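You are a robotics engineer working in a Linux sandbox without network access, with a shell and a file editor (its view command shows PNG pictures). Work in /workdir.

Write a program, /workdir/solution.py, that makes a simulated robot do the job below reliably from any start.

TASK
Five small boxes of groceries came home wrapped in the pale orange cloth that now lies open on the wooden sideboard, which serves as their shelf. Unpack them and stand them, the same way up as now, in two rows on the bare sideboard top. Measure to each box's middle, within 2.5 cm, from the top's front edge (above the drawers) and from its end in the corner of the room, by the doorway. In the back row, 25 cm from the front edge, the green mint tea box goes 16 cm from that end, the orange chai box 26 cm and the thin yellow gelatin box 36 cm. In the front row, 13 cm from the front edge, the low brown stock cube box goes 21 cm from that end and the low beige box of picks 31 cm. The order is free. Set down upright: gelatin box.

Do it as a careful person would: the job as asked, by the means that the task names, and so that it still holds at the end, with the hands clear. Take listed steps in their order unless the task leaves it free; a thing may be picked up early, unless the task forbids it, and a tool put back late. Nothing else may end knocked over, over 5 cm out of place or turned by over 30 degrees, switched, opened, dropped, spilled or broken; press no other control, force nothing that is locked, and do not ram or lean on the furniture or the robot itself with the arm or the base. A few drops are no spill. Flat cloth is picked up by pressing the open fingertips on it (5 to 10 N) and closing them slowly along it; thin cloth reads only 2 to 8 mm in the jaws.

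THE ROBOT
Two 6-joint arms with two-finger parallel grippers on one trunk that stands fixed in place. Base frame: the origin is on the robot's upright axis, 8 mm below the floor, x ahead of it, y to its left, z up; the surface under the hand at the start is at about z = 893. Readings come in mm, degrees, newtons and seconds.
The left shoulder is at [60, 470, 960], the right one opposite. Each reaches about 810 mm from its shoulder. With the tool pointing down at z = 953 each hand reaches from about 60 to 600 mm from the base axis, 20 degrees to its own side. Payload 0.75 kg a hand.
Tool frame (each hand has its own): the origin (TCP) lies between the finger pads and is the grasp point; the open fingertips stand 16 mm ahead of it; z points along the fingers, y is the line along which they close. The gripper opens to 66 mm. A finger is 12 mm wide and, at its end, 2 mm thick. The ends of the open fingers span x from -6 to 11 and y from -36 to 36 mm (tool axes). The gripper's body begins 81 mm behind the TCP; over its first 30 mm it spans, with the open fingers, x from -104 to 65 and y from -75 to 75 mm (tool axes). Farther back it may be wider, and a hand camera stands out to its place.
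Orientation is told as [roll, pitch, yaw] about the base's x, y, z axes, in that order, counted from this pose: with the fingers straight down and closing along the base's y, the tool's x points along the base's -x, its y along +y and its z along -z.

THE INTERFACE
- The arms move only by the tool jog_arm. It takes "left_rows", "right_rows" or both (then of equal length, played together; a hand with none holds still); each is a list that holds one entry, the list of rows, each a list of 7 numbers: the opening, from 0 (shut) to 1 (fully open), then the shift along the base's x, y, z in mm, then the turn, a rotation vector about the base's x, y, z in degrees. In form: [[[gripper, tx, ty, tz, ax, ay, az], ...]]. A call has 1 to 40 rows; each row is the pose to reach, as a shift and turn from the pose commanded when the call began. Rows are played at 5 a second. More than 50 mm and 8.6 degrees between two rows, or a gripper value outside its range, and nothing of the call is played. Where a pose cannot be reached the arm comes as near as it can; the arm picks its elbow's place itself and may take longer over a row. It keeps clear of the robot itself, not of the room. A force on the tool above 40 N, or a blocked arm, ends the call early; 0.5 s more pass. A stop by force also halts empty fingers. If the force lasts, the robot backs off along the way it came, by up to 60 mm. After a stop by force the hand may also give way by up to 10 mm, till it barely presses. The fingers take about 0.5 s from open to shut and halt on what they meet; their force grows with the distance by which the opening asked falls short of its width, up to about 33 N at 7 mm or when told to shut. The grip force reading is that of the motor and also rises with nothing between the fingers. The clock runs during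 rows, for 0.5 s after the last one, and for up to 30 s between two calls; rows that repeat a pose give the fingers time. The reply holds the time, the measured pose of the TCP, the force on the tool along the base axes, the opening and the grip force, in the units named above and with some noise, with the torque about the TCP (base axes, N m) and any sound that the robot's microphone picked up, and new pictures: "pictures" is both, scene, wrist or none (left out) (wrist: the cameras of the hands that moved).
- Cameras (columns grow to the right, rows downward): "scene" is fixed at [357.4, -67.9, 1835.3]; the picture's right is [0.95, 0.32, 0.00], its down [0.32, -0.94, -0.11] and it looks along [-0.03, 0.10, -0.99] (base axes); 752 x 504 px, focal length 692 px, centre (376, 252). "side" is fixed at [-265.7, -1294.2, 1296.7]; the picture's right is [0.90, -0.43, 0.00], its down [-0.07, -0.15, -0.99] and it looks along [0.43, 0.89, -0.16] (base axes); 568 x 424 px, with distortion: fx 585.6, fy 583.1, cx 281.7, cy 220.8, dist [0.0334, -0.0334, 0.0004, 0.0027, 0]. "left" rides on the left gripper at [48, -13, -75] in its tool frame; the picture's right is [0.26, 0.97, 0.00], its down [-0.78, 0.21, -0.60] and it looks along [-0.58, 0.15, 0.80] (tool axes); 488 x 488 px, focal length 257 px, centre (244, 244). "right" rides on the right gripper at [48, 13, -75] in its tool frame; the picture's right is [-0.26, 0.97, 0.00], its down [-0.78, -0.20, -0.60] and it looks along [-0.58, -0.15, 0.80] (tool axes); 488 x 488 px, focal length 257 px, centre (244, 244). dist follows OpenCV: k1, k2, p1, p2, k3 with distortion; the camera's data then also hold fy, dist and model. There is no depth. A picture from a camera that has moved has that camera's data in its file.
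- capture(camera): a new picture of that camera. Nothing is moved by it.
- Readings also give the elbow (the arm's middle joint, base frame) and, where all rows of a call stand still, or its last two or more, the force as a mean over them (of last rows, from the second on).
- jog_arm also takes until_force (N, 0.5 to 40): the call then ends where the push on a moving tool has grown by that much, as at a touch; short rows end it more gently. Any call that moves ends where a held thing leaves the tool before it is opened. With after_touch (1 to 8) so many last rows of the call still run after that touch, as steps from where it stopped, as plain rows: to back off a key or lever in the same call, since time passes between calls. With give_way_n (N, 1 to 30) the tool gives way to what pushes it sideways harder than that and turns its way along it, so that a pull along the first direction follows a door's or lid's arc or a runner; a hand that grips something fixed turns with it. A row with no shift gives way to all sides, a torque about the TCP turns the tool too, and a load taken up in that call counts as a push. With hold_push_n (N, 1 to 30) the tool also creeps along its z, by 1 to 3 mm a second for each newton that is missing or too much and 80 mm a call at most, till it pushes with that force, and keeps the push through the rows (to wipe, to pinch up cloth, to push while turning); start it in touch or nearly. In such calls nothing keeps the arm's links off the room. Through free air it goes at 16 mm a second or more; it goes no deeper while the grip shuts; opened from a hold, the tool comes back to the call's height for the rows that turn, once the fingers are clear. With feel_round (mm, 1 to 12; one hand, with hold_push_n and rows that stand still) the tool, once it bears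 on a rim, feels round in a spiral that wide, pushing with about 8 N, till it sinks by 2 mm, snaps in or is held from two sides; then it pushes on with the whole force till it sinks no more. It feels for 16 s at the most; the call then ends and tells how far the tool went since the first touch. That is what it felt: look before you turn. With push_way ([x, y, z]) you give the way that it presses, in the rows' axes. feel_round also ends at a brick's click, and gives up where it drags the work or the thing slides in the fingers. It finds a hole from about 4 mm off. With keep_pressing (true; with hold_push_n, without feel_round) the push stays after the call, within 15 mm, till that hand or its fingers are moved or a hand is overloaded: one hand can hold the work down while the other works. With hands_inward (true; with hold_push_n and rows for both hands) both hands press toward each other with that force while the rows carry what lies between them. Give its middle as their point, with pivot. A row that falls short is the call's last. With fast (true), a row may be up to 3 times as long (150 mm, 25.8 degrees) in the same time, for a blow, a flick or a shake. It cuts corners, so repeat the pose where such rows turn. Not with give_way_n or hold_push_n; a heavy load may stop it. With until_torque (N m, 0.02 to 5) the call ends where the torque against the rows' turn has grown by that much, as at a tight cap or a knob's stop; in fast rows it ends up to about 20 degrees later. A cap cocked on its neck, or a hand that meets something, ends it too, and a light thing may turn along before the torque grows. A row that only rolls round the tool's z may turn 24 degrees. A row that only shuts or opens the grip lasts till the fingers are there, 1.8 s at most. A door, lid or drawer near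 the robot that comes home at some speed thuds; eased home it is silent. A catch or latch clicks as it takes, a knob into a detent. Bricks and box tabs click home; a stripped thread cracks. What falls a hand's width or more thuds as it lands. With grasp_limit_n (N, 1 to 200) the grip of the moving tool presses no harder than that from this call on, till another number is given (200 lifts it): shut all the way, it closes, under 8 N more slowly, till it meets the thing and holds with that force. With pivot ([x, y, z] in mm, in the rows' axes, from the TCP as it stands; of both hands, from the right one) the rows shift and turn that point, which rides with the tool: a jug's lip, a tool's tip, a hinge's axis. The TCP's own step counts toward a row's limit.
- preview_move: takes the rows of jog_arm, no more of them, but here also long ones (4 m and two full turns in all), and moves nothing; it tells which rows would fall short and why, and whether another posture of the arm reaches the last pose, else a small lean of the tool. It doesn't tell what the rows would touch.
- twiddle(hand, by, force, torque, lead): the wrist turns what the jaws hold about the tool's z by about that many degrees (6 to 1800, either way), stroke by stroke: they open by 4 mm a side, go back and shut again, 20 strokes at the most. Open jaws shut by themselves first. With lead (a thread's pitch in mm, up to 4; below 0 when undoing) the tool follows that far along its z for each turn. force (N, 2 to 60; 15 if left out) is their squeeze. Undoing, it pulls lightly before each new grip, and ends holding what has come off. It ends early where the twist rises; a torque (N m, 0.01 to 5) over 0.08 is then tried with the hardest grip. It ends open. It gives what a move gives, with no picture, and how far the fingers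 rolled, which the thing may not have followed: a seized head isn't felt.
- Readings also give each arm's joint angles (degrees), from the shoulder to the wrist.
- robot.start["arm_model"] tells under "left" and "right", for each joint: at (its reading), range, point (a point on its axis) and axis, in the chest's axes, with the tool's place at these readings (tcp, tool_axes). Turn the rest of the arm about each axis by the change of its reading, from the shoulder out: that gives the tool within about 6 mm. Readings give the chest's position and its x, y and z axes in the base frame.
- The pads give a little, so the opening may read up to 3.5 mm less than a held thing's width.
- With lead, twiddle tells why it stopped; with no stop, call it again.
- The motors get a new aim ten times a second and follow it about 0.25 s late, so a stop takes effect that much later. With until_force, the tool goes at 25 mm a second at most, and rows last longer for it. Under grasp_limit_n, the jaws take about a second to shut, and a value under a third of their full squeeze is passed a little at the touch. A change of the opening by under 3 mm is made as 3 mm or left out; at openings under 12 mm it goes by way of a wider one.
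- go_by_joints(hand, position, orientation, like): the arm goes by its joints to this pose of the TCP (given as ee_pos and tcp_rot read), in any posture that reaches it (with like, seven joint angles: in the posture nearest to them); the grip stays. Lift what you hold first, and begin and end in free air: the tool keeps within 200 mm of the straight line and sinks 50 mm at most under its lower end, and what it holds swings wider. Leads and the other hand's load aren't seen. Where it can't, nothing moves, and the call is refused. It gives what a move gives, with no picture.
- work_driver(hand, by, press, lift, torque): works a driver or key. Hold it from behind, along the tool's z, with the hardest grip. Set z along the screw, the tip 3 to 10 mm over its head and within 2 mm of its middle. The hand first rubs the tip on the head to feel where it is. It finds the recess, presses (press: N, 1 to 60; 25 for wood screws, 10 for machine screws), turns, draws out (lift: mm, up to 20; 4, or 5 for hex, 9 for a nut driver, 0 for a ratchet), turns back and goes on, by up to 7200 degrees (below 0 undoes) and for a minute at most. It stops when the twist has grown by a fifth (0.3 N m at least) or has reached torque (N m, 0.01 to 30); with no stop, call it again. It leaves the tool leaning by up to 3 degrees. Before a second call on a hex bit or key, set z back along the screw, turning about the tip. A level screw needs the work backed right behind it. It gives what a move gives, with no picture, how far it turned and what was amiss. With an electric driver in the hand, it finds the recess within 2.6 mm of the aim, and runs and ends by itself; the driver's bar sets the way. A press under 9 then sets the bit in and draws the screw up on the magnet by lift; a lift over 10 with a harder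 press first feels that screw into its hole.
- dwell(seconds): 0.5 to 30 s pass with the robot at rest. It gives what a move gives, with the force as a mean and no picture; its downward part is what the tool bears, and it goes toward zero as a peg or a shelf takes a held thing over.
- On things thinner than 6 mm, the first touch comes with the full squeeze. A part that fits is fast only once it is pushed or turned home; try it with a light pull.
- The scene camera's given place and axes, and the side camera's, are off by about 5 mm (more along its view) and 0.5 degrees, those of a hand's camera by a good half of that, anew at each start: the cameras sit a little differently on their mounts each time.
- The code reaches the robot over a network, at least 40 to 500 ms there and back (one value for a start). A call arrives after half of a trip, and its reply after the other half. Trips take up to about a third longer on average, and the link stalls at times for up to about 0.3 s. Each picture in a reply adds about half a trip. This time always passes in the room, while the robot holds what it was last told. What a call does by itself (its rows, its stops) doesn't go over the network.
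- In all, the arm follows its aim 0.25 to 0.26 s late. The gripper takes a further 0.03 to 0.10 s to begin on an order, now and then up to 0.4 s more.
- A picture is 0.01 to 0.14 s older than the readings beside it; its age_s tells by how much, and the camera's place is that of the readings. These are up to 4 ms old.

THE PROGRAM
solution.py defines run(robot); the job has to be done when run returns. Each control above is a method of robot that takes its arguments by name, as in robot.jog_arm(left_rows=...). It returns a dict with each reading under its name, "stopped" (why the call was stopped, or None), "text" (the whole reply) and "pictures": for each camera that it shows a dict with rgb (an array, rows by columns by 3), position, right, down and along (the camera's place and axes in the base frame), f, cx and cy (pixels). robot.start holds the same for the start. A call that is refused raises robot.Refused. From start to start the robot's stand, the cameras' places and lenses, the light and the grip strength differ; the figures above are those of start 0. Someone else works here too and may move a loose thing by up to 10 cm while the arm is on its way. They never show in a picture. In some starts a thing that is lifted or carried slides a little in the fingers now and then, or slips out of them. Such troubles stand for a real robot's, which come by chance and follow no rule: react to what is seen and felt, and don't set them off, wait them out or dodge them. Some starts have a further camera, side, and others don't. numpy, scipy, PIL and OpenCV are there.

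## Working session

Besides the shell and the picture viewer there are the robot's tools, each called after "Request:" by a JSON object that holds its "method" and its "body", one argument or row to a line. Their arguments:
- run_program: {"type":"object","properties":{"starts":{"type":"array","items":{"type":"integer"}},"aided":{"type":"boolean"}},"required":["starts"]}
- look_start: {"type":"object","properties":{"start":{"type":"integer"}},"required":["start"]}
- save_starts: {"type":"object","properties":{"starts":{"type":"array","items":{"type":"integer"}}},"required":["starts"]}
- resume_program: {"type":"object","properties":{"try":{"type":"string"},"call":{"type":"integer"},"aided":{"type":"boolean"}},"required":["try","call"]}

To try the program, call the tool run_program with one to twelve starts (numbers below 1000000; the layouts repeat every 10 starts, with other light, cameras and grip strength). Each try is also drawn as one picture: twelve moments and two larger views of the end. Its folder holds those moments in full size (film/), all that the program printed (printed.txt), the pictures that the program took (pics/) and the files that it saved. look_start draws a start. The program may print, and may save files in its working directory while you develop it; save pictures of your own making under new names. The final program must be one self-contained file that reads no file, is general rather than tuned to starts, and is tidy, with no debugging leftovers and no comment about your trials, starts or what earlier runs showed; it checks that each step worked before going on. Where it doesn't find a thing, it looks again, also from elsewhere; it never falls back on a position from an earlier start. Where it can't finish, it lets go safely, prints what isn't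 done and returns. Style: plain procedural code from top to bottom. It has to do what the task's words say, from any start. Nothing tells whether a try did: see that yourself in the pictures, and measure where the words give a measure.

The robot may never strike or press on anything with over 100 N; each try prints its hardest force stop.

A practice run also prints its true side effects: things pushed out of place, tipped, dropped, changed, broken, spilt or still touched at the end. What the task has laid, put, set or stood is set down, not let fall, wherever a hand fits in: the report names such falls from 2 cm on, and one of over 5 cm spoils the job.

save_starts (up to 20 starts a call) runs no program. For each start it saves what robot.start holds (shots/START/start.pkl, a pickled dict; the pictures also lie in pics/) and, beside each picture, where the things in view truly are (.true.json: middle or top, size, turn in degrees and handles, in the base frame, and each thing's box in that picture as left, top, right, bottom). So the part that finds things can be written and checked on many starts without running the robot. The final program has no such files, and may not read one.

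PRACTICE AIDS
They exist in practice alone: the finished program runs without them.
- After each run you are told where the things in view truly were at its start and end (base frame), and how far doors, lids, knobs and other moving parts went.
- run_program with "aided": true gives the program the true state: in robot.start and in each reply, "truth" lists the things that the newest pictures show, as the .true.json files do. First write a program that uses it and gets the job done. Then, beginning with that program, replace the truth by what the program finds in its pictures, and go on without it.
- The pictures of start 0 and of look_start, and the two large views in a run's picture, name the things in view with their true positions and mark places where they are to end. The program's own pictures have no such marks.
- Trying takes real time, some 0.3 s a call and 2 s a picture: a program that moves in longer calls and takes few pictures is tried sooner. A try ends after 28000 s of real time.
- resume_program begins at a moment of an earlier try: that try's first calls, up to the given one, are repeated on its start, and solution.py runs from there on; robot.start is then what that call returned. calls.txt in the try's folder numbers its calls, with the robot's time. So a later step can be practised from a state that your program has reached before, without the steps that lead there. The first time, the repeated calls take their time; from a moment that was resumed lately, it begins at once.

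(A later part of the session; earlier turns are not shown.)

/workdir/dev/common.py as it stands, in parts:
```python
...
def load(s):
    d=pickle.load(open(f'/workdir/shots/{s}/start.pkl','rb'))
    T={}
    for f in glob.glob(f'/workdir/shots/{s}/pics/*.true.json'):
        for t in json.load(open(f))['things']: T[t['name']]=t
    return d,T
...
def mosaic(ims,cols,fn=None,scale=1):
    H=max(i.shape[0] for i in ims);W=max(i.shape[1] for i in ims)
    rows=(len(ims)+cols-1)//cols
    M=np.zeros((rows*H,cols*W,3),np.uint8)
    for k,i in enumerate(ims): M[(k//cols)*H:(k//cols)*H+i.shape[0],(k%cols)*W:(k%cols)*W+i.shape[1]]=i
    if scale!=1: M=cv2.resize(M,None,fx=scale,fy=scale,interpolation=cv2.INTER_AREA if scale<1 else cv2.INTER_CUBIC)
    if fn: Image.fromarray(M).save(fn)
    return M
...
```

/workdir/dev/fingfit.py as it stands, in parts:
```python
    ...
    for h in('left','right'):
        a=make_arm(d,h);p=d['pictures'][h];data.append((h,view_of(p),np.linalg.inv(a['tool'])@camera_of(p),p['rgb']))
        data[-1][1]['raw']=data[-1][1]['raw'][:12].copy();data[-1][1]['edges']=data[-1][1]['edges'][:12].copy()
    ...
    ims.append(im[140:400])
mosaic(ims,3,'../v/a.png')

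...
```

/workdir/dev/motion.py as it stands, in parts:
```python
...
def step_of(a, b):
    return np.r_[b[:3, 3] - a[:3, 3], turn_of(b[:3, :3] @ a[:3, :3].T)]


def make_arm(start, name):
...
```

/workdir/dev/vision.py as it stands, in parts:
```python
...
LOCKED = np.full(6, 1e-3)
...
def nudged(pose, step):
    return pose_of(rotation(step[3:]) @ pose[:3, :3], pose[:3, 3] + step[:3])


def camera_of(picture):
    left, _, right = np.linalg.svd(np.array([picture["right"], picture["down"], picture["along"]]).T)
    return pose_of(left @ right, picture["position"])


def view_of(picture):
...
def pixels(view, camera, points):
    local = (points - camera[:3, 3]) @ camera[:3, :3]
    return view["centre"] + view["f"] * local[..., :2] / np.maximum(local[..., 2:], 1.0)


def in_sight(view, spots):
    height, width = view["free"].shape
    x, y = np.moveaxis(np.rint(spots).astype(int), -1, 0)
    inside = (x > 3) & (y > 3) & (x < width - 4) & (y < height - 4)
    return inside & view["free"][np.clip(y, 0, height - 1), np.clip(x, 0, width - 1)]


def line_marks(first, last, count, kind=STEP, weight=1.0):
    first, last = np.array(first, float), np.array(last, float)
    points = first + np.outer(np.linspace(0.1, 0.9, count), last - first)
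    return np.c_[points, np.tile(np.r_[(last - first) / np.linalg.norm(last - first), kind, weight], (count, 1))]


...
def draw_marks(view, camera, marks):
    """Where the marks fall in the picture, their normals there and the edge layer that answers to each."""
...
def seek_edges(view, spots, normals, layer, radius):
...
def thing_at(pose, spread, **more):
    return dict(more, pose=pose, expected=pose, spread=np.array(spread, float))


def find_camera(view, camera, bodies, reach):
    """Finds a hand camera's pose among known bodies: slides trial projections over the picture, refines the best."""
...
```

```bash
cd /workdir/dev
cat > fingfit2.py <<'E'
from common import *
from vision import *
from scipy.optimize import least_squares
np.set_printoptions(precision=2,suppress=True,linewidth=200)
# per finger: far edge (x,y at z=-25 and z=10), tip edge (y,z at x=0 and 6), outer edge (x,y at z=10, z=-10)
def marks(x,w):
    m=[]
    for sg,a in zip((-1,1),x.reshape(2,12)):
        f=lambda X,Y,Z:[X,sg*(w+Y),Z]
        m+=[line_marks(f(a[0],a[1],-25),f(a[2],a[3],10),8),line_marks(f(0,a[4],a[5]),f(6,a[6],a[7]),4),line_marks(f(a[8],a[9],12),f(a[10],a[11],-10),8)]
    return np.vstack(m)
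x0=np.tile([-8,0,-2,0, 0,15,0,15, 9,1,15,8.],2);x=x0.copy()
data=[];keys=[];M0=[]
for s in (11,12,17,18):
    T,L=pickle.load(open(f'../runs/007_start{s}/log.pkl','rb'))
    for tag,h,tool,q,r in L:
        if tag[:2] in('g0','g1'):
            p=r['pictures'][h]
            if (s,h) not in keys: keys.append((s,h));M0.append(np.linalg.inv(tool)@camera_of(p))
            v=view_of(p);v['raw']=v['raw'][:12].copy();v['edges']=v['edges'][:12].copy()
            data.append((keys.index((s,h)),v,r[h+'_width']/2,p['rgb']))
for s in range(10):
    d,T=load(s)
    for h in('left','right'):
        a=make_arm(d,h);p=d['pictures'][h];keys.append((s,h));M0.append(np.linalg.inv(a['tool'])@camera_of(p))
        v=view_of(p);v['raw']=v['raw'][:12].copy();v['edges']=v['edges'][:12].copy();data.append((len(keys)-1,v,d[h+'_width']/2,p['rgb']))
print([d[2] for d in data[:8]])
cams=list(M0);P=24
for it in range(8):
    if it<3:
      for k,v,w,rgb in data:
        if w>32: cams[k]=find_camera(v,thing_at(M0[k],[2.5,2.5,2.5,.3,.3,.3]),[thing_at(np.eye(4),LOCKED,marks=marks(x,w))],20)[0]['pose']
    obs=[]
    for k,v,w,rgb in data:
        sp,n,l=draw_marks(v,cams[k],marks(x,w));mi,st=seek_edges(v,sp,n,l,14 if it<4 else 4)
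        obs.append((sp+n*mi[:,None],n,st*in_sight(v,sp)))
    def res(z):
        r=[];st=z[P:].reshape(-1,6);C=[nudged(M,s) for M,s in zip(M0,st)];mm={}
        for (k,v,w,rgb),o in zip(data,obs):
            if w not in mm: mm[w]=marks(z[:P],w)
            r.append(((o[0]-pixels(v,C[k],mm[w][:,:3]))*o[1]).sum(1)*o[2])
        return np.concatenate(r+[(st/[2,2,2,.3,.3,.3]*.4).ravel(),(z[:P]-x0)*.02])
    z=np.r_[x,np.concatenate([step_of(M,c) for M,c in zip(M0,cams)])]
    N=40;S=np.zeros((N*len(data)+6*len(M0)+P,len(z)),bool);S[:,:P]=1
    for i,d in enumerate(data): S[N*i:N*i+N,P+6*d[0]:P+6+6*d[0]]=1
    for j in range(6*len(M0)): S[N*len(data)+j,P+j]=1
    o=least_squares(res,z,loss='cauchy',f_scale=1.5 if it<4 else .5,jac_sparsity=S,max_nfev=30)
    x=o.x[:P];st=o.x[P:].reshape(-1,6);cams=[nudged(M,s) for M,s in zip(M0,st)]
    print(np.median(np.abs(o.fun)),'L',st[0::2].mean(0),'R',st[1::2].mean(0),st.std(0))
print(x.reshape(2,12))
ims=[]
for k,v,w,rgb in data[:8]:
    im=rgb.copy()
    for q in draw_marks(v,cams[k],marks(x,w))[0]: cv2.circle(im,tuple((q*16).astype(int)),16,(255,0,0),-1,cv2.LINE_AA,4)
    ims.append(im[140:340,90:400])
mosaic(ims,4,'../v/a.png',1.3)
E
time python3 fingfit2.py
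```

```text
[23.05, 12.95, 5.05, 33.0, 23.05, 12.95, 5.05, 33.0]
0.3304492981720919 L [-0.37 -0.52 -0.3   0.28  0.06 -0.13] R [-0.03  1.07 -0.76 -0.3   0.04  0.12] [2.12 1.59 1.89 0.32 0.07 0.19]
0.2651579261463339 L [-0.04 -0.7  -0.46  0.23  0.05 -0.15] R [ 0.2   1.28 -0.69 -0.24  0.05  0.15] [2.21 1.69 2.17 0.27 0.07 0.21]
0.23778095794242454 L [ 0.03 -0.69 -0.05  0.21  0.02 -0.11] R [ 0.44  1.39 -0.77 -0.19  0.02  0.14] [2.14 1.73 2.25 0.25 0.08 0.2 ]
0.20801906213230714 L [ 0.07 -0.69 -0.07  0.23  0.05 -0.09] R [ 0.49  1.38 -0.8  -0.18  0.05  0.1 ] [2.16 1.73 2.29 0.27 0.08 0.2 ]
0.16217452784394204 L [ 0.09 -0.69 -0.07  0.23  0.04 -0.08] R [ 0.51  1.38 -0.83 -0.16  0.05  0.07] [2.17 1.73 2.33 0.27 0.09 0.2 ]
0.14911935241182855 L [ 0.1  -0.7  -0.08  0.23  0.04 -0.07] R [ 0.53  1.38 -0.85 -0.15  0.05  0.04] [2.18 1.73 2.35 0.27 0.1  0.2 ]
0.13193833528770438 L [ 0.12 -0.7  -0.09  0.23  0.05 -0.06] R [ 0.55  1.38 -0.86 -0.14  0.05  0.02] [2.19 1.73 2.38 0.27 0.11 0.21]
0.12656391246800427 L [ 0.13 -0.7  -0.09  0.22  0.04 -0.05] R [ 0.56  1.39 -0.88 -0.13  0.06  0.  ] [2.19 1.73 2.4  0.27 0.12 0.21]
[[-13.71   3.47  -2.65   0.69   0.1   14.59   0.14  14.7    9.73   2.76  14.67  10.76]
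 [-13.08   3.22  -2.86   0.77   0.08  14.44   0.14  14.64   9.75   2.76  14.69  10.84]]
real	1m2.074s
user	0m59.965s
sys	0m2.151s
```

View /workdir/v/a.png

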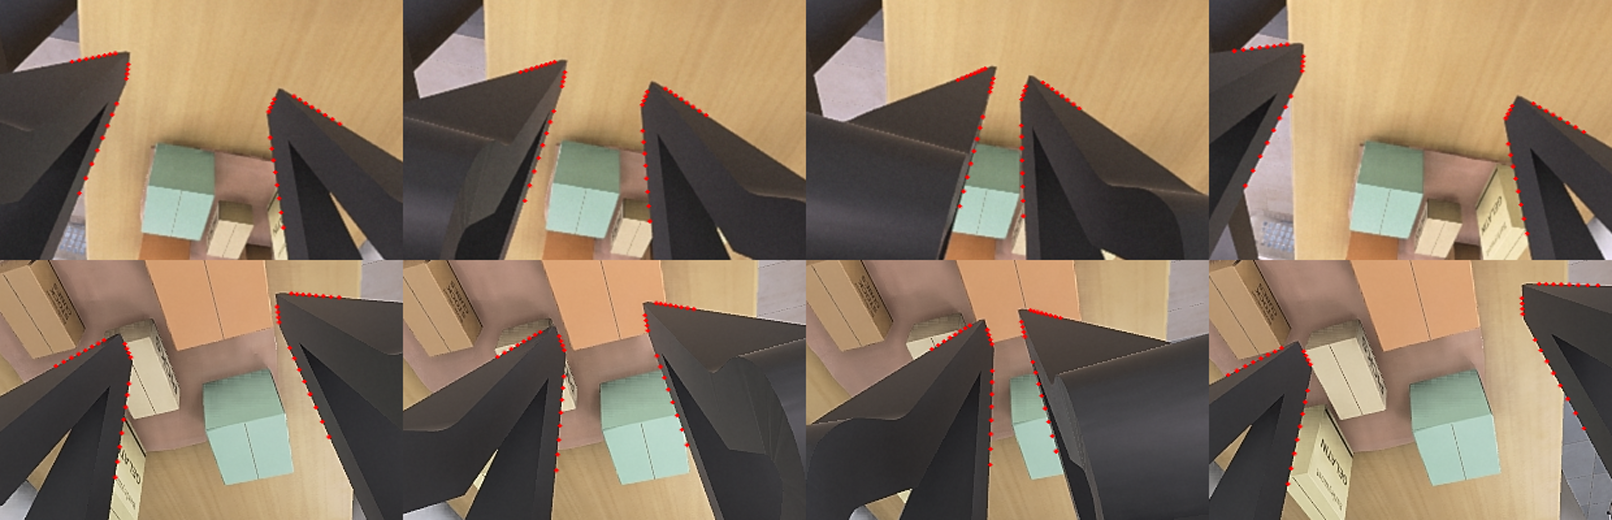

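```bash
cd /workdir; ls dev runs; cat dev/common.py; cat dev/motion.py
```

```text
dev:
__pycache__
arm.py
common.py
fing.py
fingfit.py
fingfit2.py
kin.py
motion.py
sysid.py
sysid2.py
vision.py

runs:
002_start0
003_start1
004_start13
005_start13
006_start10
006_start13
006_start16
007_start11
007_start12
007_start17
007_start18
import pickle, json, glob, numpy as np, cv2
from PIL import Image
def load(s):
    d=pickle.load(open(f'/workdir/shots/{s}/start.pkl','rb'))
    T={}
    for f in glob.glob(f'/workdir/shots/{s}/pics/*.true.json'):
        for t in json.load(open(f))['things']: T[t['name']]=t
    return d,T
def proj(p,X):
    X=np.asarray(X,float)-np.asarray(p['position'])
    z=X@np.asarray(p['along'])
    return np.stack([p['cx']+p['f']*(X@np.asarray(p['right']))/z,p['cy']+p['f']*(X@np.asarray(p['down']))/z],-1)
def frame(T):
    t=T['sideboard top'];a=np.radians(t['yaw'])
    u=-np.array([np.cos(a),np.sin(a),0]);v=np.array([u[1],-u[0],0])
    return np.array(t['top'],float),u,v
def mosaic(ims,cols,fn=None,scale=1):
    H=max(i.shape[0] for i in ims);W=max(i.shape[1] for i in ims)
    rows=(len(ims)+cols-1)//cols
    M=np.zeros((rows*H,cols*W,3),np.uint8)
    for k,i in enumerate(ims): M[(k//cols)*H:(k//cols)*H+i.shape[0],(k%cols)*W:(k%cols)*W+i.shape[1]]=i
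    if scale!=1: M=cv2.resize(M,None,fx=scale,fy=scale,interpolation=cv2.INTER_AREA if scale<1 else cv2.INTER_CUBIC)
    if fn: Image.fromarray(M).save(fn)
    return M
def corners(t):
    a=np.radians(t['yaw']);ex=np.array([np.cos(a),np.sin(a),0]);ey=np.array([-np.sin(a),np.cos(a),0]);ez=np.array([0,0,1.])
    L,W,H=t['size'];c=np.array(t['centre'],float)
    return np.array([c+i*L/2*ex+j*W/2*ey+k*H/2*ez for i in(-1,1) for j in(-1,1) for k in (-1,1)])
EDG=[(a,b) for a in range(8) for b in range(a+1,8) if bin(a^b).count('1')==1]
def drawbox(im,p,C,col=(255,0,0),sc=1):
    if ((C-p['position'])@p['along']).min()<5: return
    q=(proj(p,C)+.5)*sc-.5
    for a,b in EDG: cv2.line(im,tuple((q[a]*16).astype(int)),tuple((q[b]*16).astype(int)),col,1,cv2.LINE_AA,4)
import cv2
import numpy as np

JOINTS = [0, 1, 3, 4, 5, 6]
PLAY = np.array([0.18, 1.2, 0.5, 0.18, 0.24, 0.17])
SAG = np.array([0.0, 1.4, 0.3, 0.0, -0.3, 0.0])
UP = np.array([0.0, 0.0, 1.0])


def rotation(vector_deg):
    return cv2.Rodrigues(np.radians(np.asarray(vector_deg, float)))[0]


def turn_of(matrix):
    return np.degrees(cv2.Rodrigues(np.ascontiguousarray(matrix))[0].ravel())


def pose_of(axes, origin):
    pose = np.eye(4)
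    pose[:3, :3], pose[:3, 3] = axes, origin
    return pose


def between(a, b, share):
    turn = turn_of(b[:3, :3] @ a[:3, :3].T)
    return pose_of(rotation(share * turn) @ a[:3, :3], a[:3, 3] + share * (b[:3, 3] - a[:3, 3]))


def step_of(a, b):
    return np.r_[b[:3, 3] - a[:3, 3], turn_of(b[:3, :3] @ a[:3, :3].T)]


def make_arm(start, name):
    model = start["arm_model"][name]
    chest = pose_of(np.array(start["chest axes"]).T, start["chest position"])
    left, _, right = np.linalg.svd(np.array(model["tool_axes"]).T)
    axes = np.array(model["axis"])[JOINTS] @ chest[:3, :3].T
    arm = dict(name=name, at=np.array(model["at"])[JOINTS],
               points=np.array(model["point"])[JOINTS] @ chest[:3, :3].T + chest[:3, 3],
               axes=axes / np.linalg.norm(axes, axis=1, keepdims=True),
               home=chest @ pose_of(left @ right, model["tcp"]),
               play=PLAY.copy(), doubt=np.diag((0.2 * PLAY) ** 2), lag=np.zeros(6), taut=np.zeros(6, bool), grip=1.0)
    read_arm(arm, start)
    return arm


def forward(arm, angles):
    chain, axes, points = np.eye(4), [], []
    for axis, point, angle in zip(arm["axes"], arm["points"], angles - arm["at"]):
        axes.append(chain[:3, :3] @ axis)
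        points.append(chain[:3, :3] @ point + chain[:3, 3])
        turn = rotation(axis * angle)
        chain = chain @ pose_of(turn, point - turn @ point)
    tool = chain @ arm["home"]
    return tool, np.c_[np.radians(np.cross(axes, tool[:3, 3] - np.array(points))), axes].T


def inverse(arm, target, angles):
    for _ in range(25):
        tool, jacobian = forward(arm, angles)
        change = np.linalg.solve(jacobian.T @ jacobian + 1e-4 * np.eye(6), jacobian.T @ step_of(tool, target))
        angles = angles + change * min(1.0, 10 / max(np.abs(change).max(), 1e-9))
        angles[2] = max(angles[2], 20)
        if np.abs(change).max() < 0.005:
            break
    return angles


def read_arm(arm, reply):
    name = arm["name"]
    angles = np.array(reply[name + "_joint angles"])[JOINTS]
    tool, jacobian = forward(arm, angles)
    miss = np.array(reply[name + "_ee_pos"]) - tool[:3, 3]
    place = jacobian[:3]
    arm["angles"] = angles + place.T @ np.linalg.solve(place @ place.T + 2 * np.eye(3), miss)
    arm["tool"] = pose_of(forward(arm, arm["angles"])[0][:3, :3], reply[name + "_ee_pos"])
    arm["width"] = reply[name + "_width"]


def jog(robot, arm, targets, pace=25.0, grip=None, **options):
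    if grip is not None:
        arm["grip"] = grip
    angles, lag = arm["angles"], arm["lag"]
    shift = forward(arm, angles)[0][:3, 3] - arm["tool"][:3, 3]
    origin = last = forward(arm, angles + lag - SAG)[0]
    rows, here, anchor = [], arm["tool"], angles
    for target in targets:
        step = step_of(here, target)
        count = int(max(np.linalg.norm(step[:3]) / pace, np.linalg.norm(step[3:]) / (0.2 * pace))) + 1
        for k in range(1, count + 1):
            pose = between(here, target, k / count)
            pose[:3, 3] += shift
            angles = inverse(arm, pose, angles)
            moves = np.abs(angles - anchor) > 0.06
            lag = np.where(moves, np.sign(angles - anchor) * arm["play"], lag)
            anchor = np.where(moves, angles, anchor)
            aim = forward(arm, angles + lag - SAG)[0]
            step = step_of(last, aim)
            parts = int(max(np.linalg.norm(step[:3]) / 48, np.linalg.norm(step[3:]) / 8.2)) + 1
            rows += [[arm["grip"]] + step_of(origin, between(last, aim, j / parts)).tolist() for j in range(1, parts + 1)]
            last = aim
        here = target
    assert len(rows) <= 40, len(rows)
    before, lag_before = arm["angles"], arm["lag"]
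    options.setdefault("pictures", "none")
    reply = robot.jog_arm(**{arm["name"] + "_rows": [rows]}, **options)
    read_arm(arm, reply)
    way = np.sign(lag)
    short = angles - arm["angles"]
    moved = (arm["angles"] - before) * way > 0.12
    if not reply["stopped"] and np.abs(angles - before).max() < 15:
        jacobian = forward(arm, angles)[1]
        effect = jacobian * np.where(arm["taut"], way - np.sign(lag_before), 0)
        unsure = np.where(arm["taut"], 0.03, arm["play"]) ** 2
        noise = np.diag(np.array([1.0, 1.0, 1.5, 0.3, 0.3, 0.3]) ** 2) + jacobian * unsure @ jacobian.T
        doubt = arm["doubt"] + np.diag((0.02 * PLAY) ** 2)
        gain = doubt @ effect.T @ np.linalg.inv(effect @ doubt @ effect.T + noise)
        arm["play"] = np.clip(arm["play"] + gain @ jacobian @ short, 0.4 * PLAY, 2 * PLAY)
        arm["doubt"] = doubt - gain @ effect @ doubt
    arm["taut"] = moved | (arm["taut"] & (lag == lag_before))
    arm["lag"] = np.where(arm["taut"], way * arm["play"], np.clip(lag + short, -arm["play"], arm["play"]))
    return reply
```

```bash
cd /workdir; cat dev/vision.py; cat dev/fingfit2.py; cat solution.py
```

```text
from motion import *
from scipy import ndimage

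BINS = 12
STEP, SEAM = 0, 1
LOCKED = np.full(6, 1e-3)


def carry(pose, points):
    return points @ pose[:3, :3].T + pose[:3, 3]


def nudged(pose, step):
    return pose_of(rotation(step[3:]) @ pose[:3, :3], pose[:3, 3] + step[:3])


def camera_of(picture):
    left, _, right = np.linalg.svd(np.array([picture["right"], picture["down"], picture["along"]]).T)
    return pose_of(left @ right, picture["position"])


def view_of(picture):
    red, green, blue = cv2.split(np.log(picture["rgb"].astype(np.float32) + 15))
    light = (red + green + blue) / 3
    colour = cv2.merge([light, 2.0 * (red - green), 1.2 * (green - blue)])
    rows, columns = np.mgrid[-7:8, -7:8]
    steps, seams = [], []
    for angle in np.arange(BINS) * np.pi / BINS:
        across = columns * np.cos(angle) + rows * np.sin(angle)
        along = rows * np.cos(angle) - columns * np.sin(angle)
        bell = np.exp(-across ** 2 / 2 - along ** 2 / 18)
        slope, dip = across * bell, (across ** 2 - (across ** 2 * bell).sum() / bell.sum()) * bell
        steps.append(np.linalg.norm(cv2.filter2D(colour, -1, 2 * slope / np.abs(slope).sum()), axis=2))
        seams.append(np.maximum(cv2.filter2D(light, -1, 2 * dip / np.abs(dip).sum()), 0))
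    raw = np.array(steps + seams)
    peaks = np.maximum(raw - np.array([cv2.GaussianBlur(layer, (0, 0), 4) for layer in raw]), 0)
    half = np.repeat([0.05, 0.025], BINS).astype(np.float32)[:, None, None]
    return dict(raw=raw, edges=peaks / (peaks + half), colour=colour, f=picture["f"],
                centre=np.array([picture["cx"], picture["cy"]]) - 0.5, free=np.ones(light.shape, bool))


def pixels(view, camera, points):
    local = (points - camera[:3, 3]) @ camera[:3, :3]
    return view["centre"] + view["f"] * local[..., :2] / np.maximum(local[..., 2:], 1.0)


def in_sight(view, spots):
    height, width = view["free"].shape
    x, y = np.moveaxis(np.rint(spots).astype(int), -1, 0)
    inside = (x > 3) & (y > 3) & (x < width - 4) & (y < height - 4)
    return inside & view["free"][np.clip(y, 0, height - 1), np.clip(x, 0, width - 1)]


def line_marks(first, last, count, kind=STEP, weight=1.0):
    first, last = np.array(first, float), np.array(last, float)
    points = first + np.outer(np.linspace(0.1, 0.9, count), last - first)
    return np.c_[points, np.tile(np.r_[(last - first) / np.linalg.norm(last - first), kind, weight], (count, 1))]


def box_marks(size, pose, eye, count=8):
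    half, eye = np.array(size) / 2, (eye - pose[:3, 3]) @ pose[:3, :3]
    marks = []
    for along in range(3):
        a, b = [axis for axis in range(3) if axis != along]
        for sign_a, sign_b in ((1, 1), (1, -1), (-1, 1), (-1, -1)):
            facing = [sign * eye[axis] - half[axis] for sign, axis in ((sign_a, a), (sign_b, b))]
            if max(facing) > 0:
                middle, reach = np.zeros(3), np.eye(3)[along] * half[along]
                middle[a], middle[b] = sign_a * half[a], sign_b * half[b]
                weight = 0.5 if min(facing) > 0 or middle[2] < 0 else 1.0
                marks.append(line_marks(middle - reach, middle + reach, count, STEP, weight))
    if eye[2] > half[2] + 5:
        marks.append(line_marks(half * [-1, 0, 1], half * [1, 0, 1], count, SEAM, 1.5))
    return np.vstack(marks)


def hidden_by(box, eye, points):
    eye, rays = (eye - box["pose"][:3, 3]) @ box["pose"][:3, :3], (points - eye) @ box["pose"][:3, :3]
    half = np.array(box["size"]) / 2 + 1
    ends = np.array([-half - eye, half - eye])[:, None] / np.where(np.abs(rays) < 1e-6, 1e-6, rays)
    enter, leave = ends.min(0).max(1), ends.max(0).min(1)
    return (enter < leave) & (enter < 1) & (leave > 0)


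def gather(bodies, eye, count=8):
    """Rows of (point, direction, kind, weight, index of body) for the edges that the eye can see."""
    found = []
    for index, body in enumerate(bodies):
        marks = box_marks(body["size"], body["pose"], eye, count) if "size" in body else body["marks"]
        marks = np.c_[carry(body["pose"], marks[:, :3]), marks[:, 3:6] @ body["pose"][:3, :3].T, marks[:, 6:],
                      np.full(len(marks), index)]
        for other in bodies:
            if other is not body and "size" in other:
                marks = marks[~hidden_by(other, eye, marks[:, :3])]
        found.append(marks)
    return np.vstack(found)


def draw_marks(view, camera, marks):
    """Where the marks fall in the picture, their normals there and the edge layer that answers to each."""
    spots = pixels(view, camera, marks[..., :3])
    along = pixels(view, camera, marks[..., :3] + marks[..., 3:6]) - spots
    angle = np.arctan2(along[..., 0], -along[..., 1])
    layer = np.rint(angle * BINS / np.pi).astype(int) % BINS + BINS * marks[..., 6].astype(int)
    return spots, np.stack([np.cos(angle), np.sin(angle)], -1), layer


def seek_edges(view, spots, normals, layer, radius):
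    offsets = np.arange(-radius - 1, radius + 1.1, 0.5)
    probes = spots[:, None] + offsets[:, None] * normals[:, None]
    where = [np.repeat(layer[:, None], len(offsets), 1), probes[..., 1], probes[..., 0]]
    raw = ndimage.gaussian_filter1d(ndimage.map_coordinates(view["raw"], where, order=1, mode="nearest"), 1.0, axis=1)
    edges = ndimage.map_coordinates(view["edges"], where, order=1)[:, 1:-1]
    low, mid, high = raw[:, :-2], raw[:, 1:-1], raw[:, 2:]
    merit = edges * ((mid >= low) & (mid > high)) * np.exp(-(offsets[1:-1] / radius) ** 2)
    pick = np.arange(len(spots)), merit.argmax(1)
    fine = 0.25 * (high - low)[pick] / np.maximum((2 * mid - low - high)[pick], 1e-6)
    return offsets[1:-1][pick[1]] + np.clip(fine, -0.5, 0.5), edges[pick] * (merit[pick] > 0)


def fit_edges(view, camera, bodies, radii, count=8):
    """Moves the camera and the bodies, each within its spread about its expected pose, onto the picture's edges."""
    things = [dict(thing) for thing in bodies + [camera]]
    bodies, camera = things[:-1], things[-1]
    firmness = 1 / np.concatenate([thing["spread"] for thing in things]) ** 2
    for radius in radii:
        marks = gather(bodies, camera["pose"][:3, 3], count)
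        spots, normals, layer = draw_marks(view, camera["pose"], marks)
        seen = in_sight(view, spots)
        marks, spots, normals, layer = marks[seen], spots[seen], normals[seen], layer[seen]
        miss, strength = seek_edges(view, spots, normals, layer, radius)
        owner, axes = marks[:, 8].astype(int), camera["pose"][:3, :3]
        depth = (marks[:, :3] - camera["pose"][:3, 3]) @ axes[:, 2]
        pull = np.c_[normals * view["f"], -((spots - view["centre"]) * normals).sum(1)] / depth[:, None] @ axes.T
        jacobian = np.zeros((len(marks), len(things), 6))
        for index, thing in enumerate(things):
            share = -np.ones(len(marks)) if thing is camera else 1.0 * (owner == index)
            twist = np.radians(np.cross(marks[:, :3] - thing["pose"][:3, 3], pull))
            jacobian[:, index] = np.c_[pull, twist] * share[:, None]
        jacobian = jacobian.reshape(len(marks), 6 * len(things))
        away = np.concatenate([step_of(thing["expected"], thing["pose"]) for thing in things])
        change = np.zeros(len(away))
        for scale in (1.0, 0.5, 0.35):
            weight = marks[:, 7] * strength / (1 + ((miss - jacobian @ change) / (scale * radius)) ** 2) ** 2 * 4 / count
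            normal = jacobian.T * weight @ jacobian + np.diag(firmness)
            change = np.linalg.solve(normal, jacobian.T @ (weight * miss) - firmness * away)
        for thing, step in zip(things, change.reshape(-1, 6)):
            thing["pose"] = nudged(thing["pose"], step)
    match = marks[:, 7] * strength * np.exp(-((miss - jacobian @ change) / 1.5) ** 2)
    for index, body in enumerate(bodies):
        body["shown"] = marks[owner == index, 7].sum() / count
        body["match"] = match[owner == index].sum() / count / max(body["shown"], 1e-6)
    camera["score"] = (match - 0.25 * marks[:, 7]).sum() / count - 0.05 * (firmness * (away + change) ** 2).sum()
    camera["cov"] = np.linalg.inv(normal)
    camera["dbg"] = spots, normals, miss, strength
    return camera, bodies


def thing_at(pose, spread, **more):
    return dict(more, pose=pose, expected=pose, spread=np.array(spread, float))


def find_camera(view, camera, bodies, reach):
    """Finds a hand camera's pose among known bodies: slides trial projections over the picture, refines the best."""
    pad = reach // 2
    coarse = np.array([cv2.GaussianBlur(cv2.dilate(layer, np.ones((3, 3))), (0, 0), 2) for layer in view["edges"]])
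    coarse = (coarse - coarse[:, view["free"]].mean(1)[:, None, None]) * view["free"]
    coarse = np.pad(coarse[:, ::2, ::2], ((0, 0), (2 * pad, 2 * pad), (2 * pad, 2 * pad)))
    windows = np.lib.stride_tricks.sliding_window_view(coarse, (2 * pad + 1, 2 * pad + 1), (1, 2))
    marks = gather(bodies, camera["pose"][:3, 3], 4)
    random = np.random.default_rng(0)
    trials = []
    for _ in range(3 * reach):
        pose = nudged(camera["pose"], random.normal(0, 0.8, 6) * camera["spread"])
        spots, _, layer = draw_marks(view, pose, marks)
        x, y = np.rint(spots / 2).astype(int).T + pad
        near = (x >= 0) & (y >= 0) & (x < windows.shape[2]) & (y < windows.shape[1])
        votes = np.tensordot(marks[near, 7].astype(np.float32), windows[layer[near], y[near], x[near]], 1)
        down, right = np.array(np.unravel_index(votes.argmax(), votes.shape)) * 2 - 2 * pad
        middle = np.median(spots[near], 0) - view["centre"] if near.any() else np.zeros(2)
        old, new = np.r_[middle, view["f"]], np.r_[middle + [right, down], view["f"]]
        pan = np.cross(new, old) / np.linalg.norm(old) / np.linalg.norm(new)
        trials.append((votes.max(), nudged(pose, np.r_[0, 0, 0, pose[:3, :3] @ np.degrees(pan)])))
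    trials.sort(key=lambda trial: -trial[0])
    fixed = [dict(body, spread=LOCKED) for body in bodies]
    poses = [camera["pose"]] + [pose for _, pose in trials[:7]]
    best = max((fit_edges(view, dict(camera, pose=pose), fixed, (10, 7, 5, 4, 3), 5)[0] for pose in poses),
               key=lambda trial: trial["score"])
    return fit_edges(view, best, bodies, (6, 5, 4, 3, 2.5, 2))
from common import *
from vision import *
from scipy.optimize import least_squares
np.set_printoptions(precision=2,suppress=True,linewidth=200)
# per finger: far edge (x,y at z=-25 and z=10), tip edge (y,z at x=0 and 6), outer edge (x,y at z=10, z=-10)
def marks(x,w):
    m=[]
    for sg,a in zip((-1,1),x.reshape(2,12)):
        f=lambda X,Y,Z:[X,sg*(w+Y),Z]
        m+=[line_marks(f(a[0],a[1],-25),f(a[2],a[3],10),8),line_marks(f(0,a[4],a[5]),f(6,a[6],a[7]),4),line_marks(f(a[8],a[9],12),f(a[10],a[11],-10),8)]
    return np.vstack(m)
x0=np.tile([-8,0,-2,0, 0,15,0,15, 9,1,15,8.],2);x=x0.copy()
data=[];keys=[];M0=[]
for s in (11,12,17,18):
    T,L=pickle.load(open(f'../runs/007_start{s}/log.pkl','rb'))
    for tag,h,tool,q,r in L:
        if tag[:2] in('g0','g1'):
            p=r['pictures'][h]
            if (s,h) not in keys: keys.append((s,h));M0.append(np.linalg.inv(tool)@camera_of(p))
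            v=view_of(p);v['raw']=v['raw'][:12].copy();v['edges']=v['edges'][:12].copy()
            data.append((keys.index((s,h)),v,r[h+'_width']/2,p['rgb']))
for s in range(10):
    d,T=load(s)
    for h in('left','right'):
        a=make_arm(d,h);p=d['pictures'][h];keys.append((s,h));M0.append(np.linalg.inv(a['tool'])@camera_of(p))
        v=view_of(p);v['raw']=v['raw'][:12].copy();v['edges']=v['edges'][:12].copy();data.append((len(keys)-1,v,d[h+'_width']/2,p['rgb']))
print([d[2] for d in data[:8]])
cams=list(M0);P=24
for it in range(8):
    if it<3:
      for k,v,w,rgb in data:
        if w>32: cams[k]=find_camera(v,thing_at(M0[k],[2.5,2.5,2.5,.3,.3,.3]),[thing_at(np.eye(4),LOCKED,marks=marks(x,w))],20)[0]['pose']
    obs=[]
    for k,v,w,rgb in data:
        sp,n,l=draw_marks(v,cams[k],marks(x,w));mi,st=seek_edges(v,sp,n,l,14 if it<4 else 4)
        obs.append((sp+n*mi[:,None],n,st*in_sight(v,sp)))
    def res(z):
        r=[];st=z[P:].reshape(-1,6);C=[nudged(M,s) for M,s in zip(M0,st)];mm={}
        for (k,v,w,rgb),o in zip(data,obs):
            if w not in mm: mm[w]=marks(z[:P],w)
            r.append(((o[0]-pixels(v,C[k],mm[w][:,:3]))*o[1]).sum(1)*o[2])
        return np.concatenate(r+[(st/[2,2,2,.3,.3,.3]*.4).ravel(),(z[:P]-x0)*.02])
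    z=np.r_[x,np.concatenate([step_of(M,c) for M,c in zip(M0,cams)])]
    N=40;S=np.zeros((N*len(data)+6*len(M0)+P,len(z)),bool);S[:,:P]=1
    for i,d in enumerate(data): S[N*i:N*i+N,P+6*d[0]:P+6+6*d[0]]=1
    for j in range(6*len(M0)): S[N*len(data)+j,P+j]=1
    o=least_squares(res,z,loss='cauchy',f_scale=1.5 if it<4 else .5,jac_sparsity=S,max_nfev=30)
    x=o.x[:P];st=o.x[P:].reshape(-1,6);cams=[nudged(M,s) for M,s in zip(M0,st)]
    print(np.median(np.abs(o.fun)),'L',st[0::2].mean(0),'R',st[1::2].mean(0),st.std(0))
print(x.reshape(2,12))
ims=[]
for k,v,w,rgb in data[:8]:
    im=rgb.copy()
    for q in draw_marks(v,cams[k],marks(x,w))[0]: cv2.circle(im,tuple((q*16).astype(int)),16,(255,0,0),-1,cv2.LINE_AA,4)
    ims.append(im[140:340,90:400])
mosaic(ims,4,'../v/a.png',1.3)
import numpy as np, pickle, sys
sys.path.insert(0,'/workdir/dev')
from motion import *
np.set_printoptions(precision=2,suppress=True,linewidth=200)
LOG=[];OUT=open('out.txt','w',buffering=1)
def ori(u,tilt):
    t=np.radians(tilt)
    z=-np.cos(t)*UP-np.sin(t)*u
    x=np.cos(t)*u-np.sin(t)*UP
    return np.stack([x,np.cross(z,x),z],1)
def run(robot):
    A={h:make_arm(robot.start,h) for h in('left','right')}
    def go(h,p,R,tag='',pic=None,**kw):
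        a=A[h];t=pose_of(R,p)
        r=jog(robot,a,[t],pictures=pic or 'none',**kw)
        print(file=OUT,*(tag,h,'err',step_of(t,a['tool']),'play',a['play'],'q4 %.0f'%a['angles'][2],'F %.0f'%np.linalg.norm(r[h+'_force']),r['stopped'] or ''))
        if pic: LOG.append((tag,h,a['tool'].copy(),a['angles'].copy(),dict(r)))
    Y=np.array([0,1.,0])
    T={t['name']:t for t in (robot.start['truth']['things'] if isinstance(robot.start['truth'],dict) else robot.start['truth'])}
    LOG.append(('start','left',A['left']['tool'],A['left']['angles'],dict(robot.start)))
    PL=np.array([140,230,1120.]);PR=np.array([140,-230,1120.])
    go('right',PR,ori(-Y,0),'park',pace=35)
    go('left',[90,230,1120.],ori(np.array([-1.,0,0]),0),'park',pic='scene',pace=35)
    r=LOG[-1][-1]['truth'];T.update({t['name']:t for t in (r['things'] if isinstance(r,dict) else r)})
    a=np.radians(T['sideboard top']['yaw']);u=-np.array([np.cos(a),np.sin(a),0]);v=np.array([u[1],-u[0],0]);c=np.array(T['sideboard top']['top'])
    def top(n):
        t=T[n];return np.array(t['centre'][:2]+[t['foot_top_z'][1]],float)
    def tilt_for(h,p,back,lo):
        s=1 if h=='left' else -1
        for t in range(lo,60,2):
            R=ori(u*s,t)
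            if max(np.linalg.norm(p-R[:,2]*(200+b)-[60,470*s,960]) for b in (0,back))<585: break
        return R
    def visit(h,n,backs,lo=0):
        p=top(n)-UP*5
        R=tilt_for(h,p,backs[0],lo)
        for k,b in enumerate(backs):
            q=p-R[:,2]*b
            q[2]=max(q[2],p[2]+45)
            go(h,q,R,f'{n[:5]}{b}',pic='wrist',pace=30)
        return p,R
    go('left',c+u*330-v*30+UP*220,ori(-u,-25),'survey',pic='wrist',pace=35)
    go('left',c+u*400-v*80+UP*190,ori(-v,0),'mid',pace=35)
    go('left',c+u*400-v*80+UP*190,ori(u,0),'mid',pic='wrist',pace=35)
    def fingers(h):
        t=A[h]['tool'].copy()
        for g in (.7,.4,.15,1):
            r=jog(robot,A[h],[t]*3,grip=g,pictures='wrist');LOG.append((f'g{g}',h,A[h]['tool'].copy(),A[h]['angles'].copy(),dict(r)))
    fingers('left')
    p,R=visit('left','mint tea box',[110,50])
    go('left',p-R[:,2]*110+UP*20,R,'up')
    visit('left','gelatin box',[110,55],10)
    go('left',c+u*410+v*60+UP*110,ori(u,16),'goal',pic='wrist',pace=35)
    go('left',PL,ori(Y,0),'park',pace=35)
    p,R=visit('right','chai box',[110,50])
    go('right',p-R[:,2]*110,R,'up');fingers('right')
    visit('right','stock cubes box',[140,90],10)
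    pickle.dump((T,LOG),open('log.pkl','wb'))
```

View /workdir/start0/pics/000_scene.png

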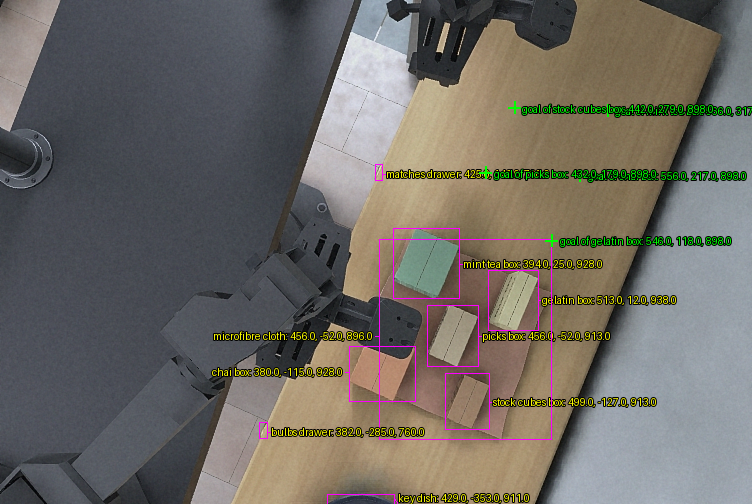

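```bash
cd /workdir/dev; cat > /tmp/m.py <<'E'
from common import *
ims=[]
for run,ss in (('006',(10,13,16)),('007',(11,12,17,18))):
  for s in ss:
    T,L=pickle.load(open(f'../runs/{run}_start{s}/log.pkl','rb'))
    for tag,h,tool,q,r in L:
        if tag=='park' and 'scene' in r['pictures']: ims.append(r['pictures']['scene']['rgb']);print(s,r['pictures'].keys(),r['pictures']['scene']['rgb'].shape,r['pictures']['scene']['f'],r['pictures']['scene']['position'])
mosaic(ims,3,'../v/a.png',0.8)
E
PYTHONPATH=. python /tmp/m.py
```

```text
Traceback (most recent call last):
  File "/tmp/m.py", line 1, in <module>
    from common import *
  File "/workdir/dev/common.py", line 1, in <module>
    import pickle, json, glob, numpy as np, cv2
ModuleNotFoundError: No module named 'cv2'
```

View /workdir/v/a.png

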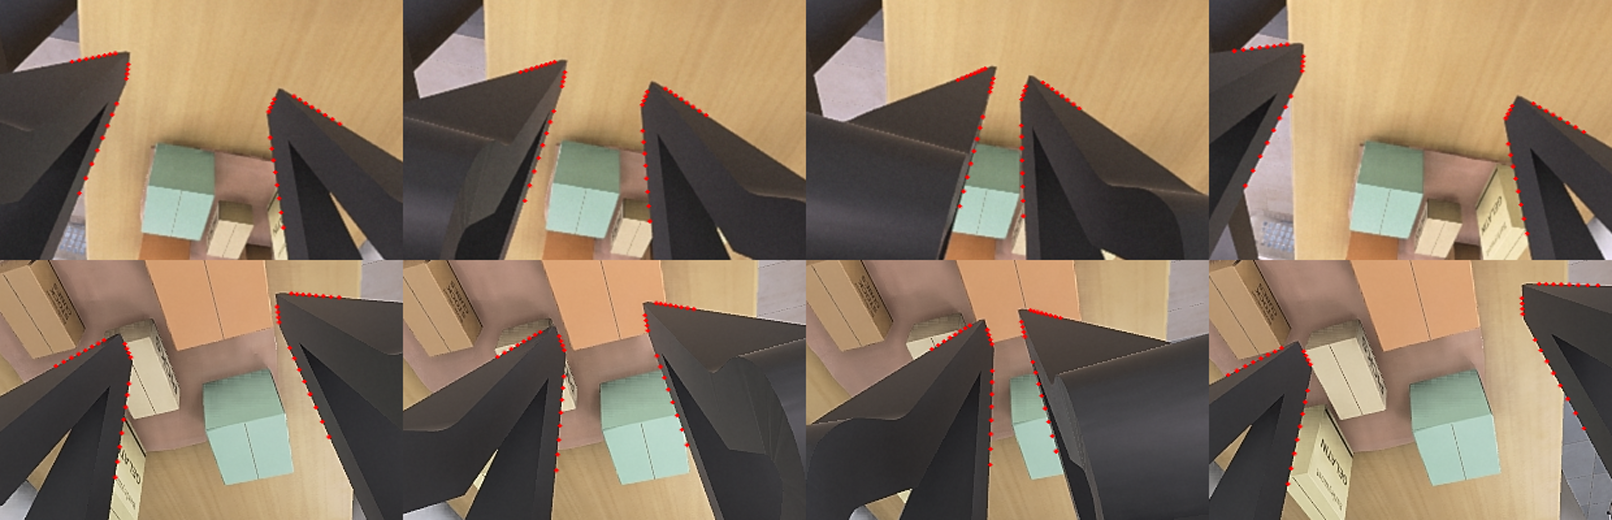

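```bash
cd /workdir/dev; echo $PYTHONPATH; python - < /tmp/m.py
```

```text
10 dict_keys(['scene']) (504, 752, 3) 532.1 [ 410.4  152.5 1846.5]
13 dict_keys(['scene']) (504, 752, 3) 661.9 [ 480.9   70.7 1834.8]
16 dict_keys(['scene']) (504, 752, 3) 506.0 [ 446.8  320.6 1818.4]
11 dict_keys(['scene']) (504, 752, 3) 650.7 [ 289.7  306.5 1818.2]
12 dict_keys(['scene']) (504, 752, 3) 692.4 [ 190.2 -347.7 1934.4]
17 dict_keys(['scene']) (504, 752, 3) 692.4 [  78.9  -28.9 1957.6]
18 dict_keys(['scene']) (504, 752, 3) 500.5 [ 386.6  211.7 1841.9]
```

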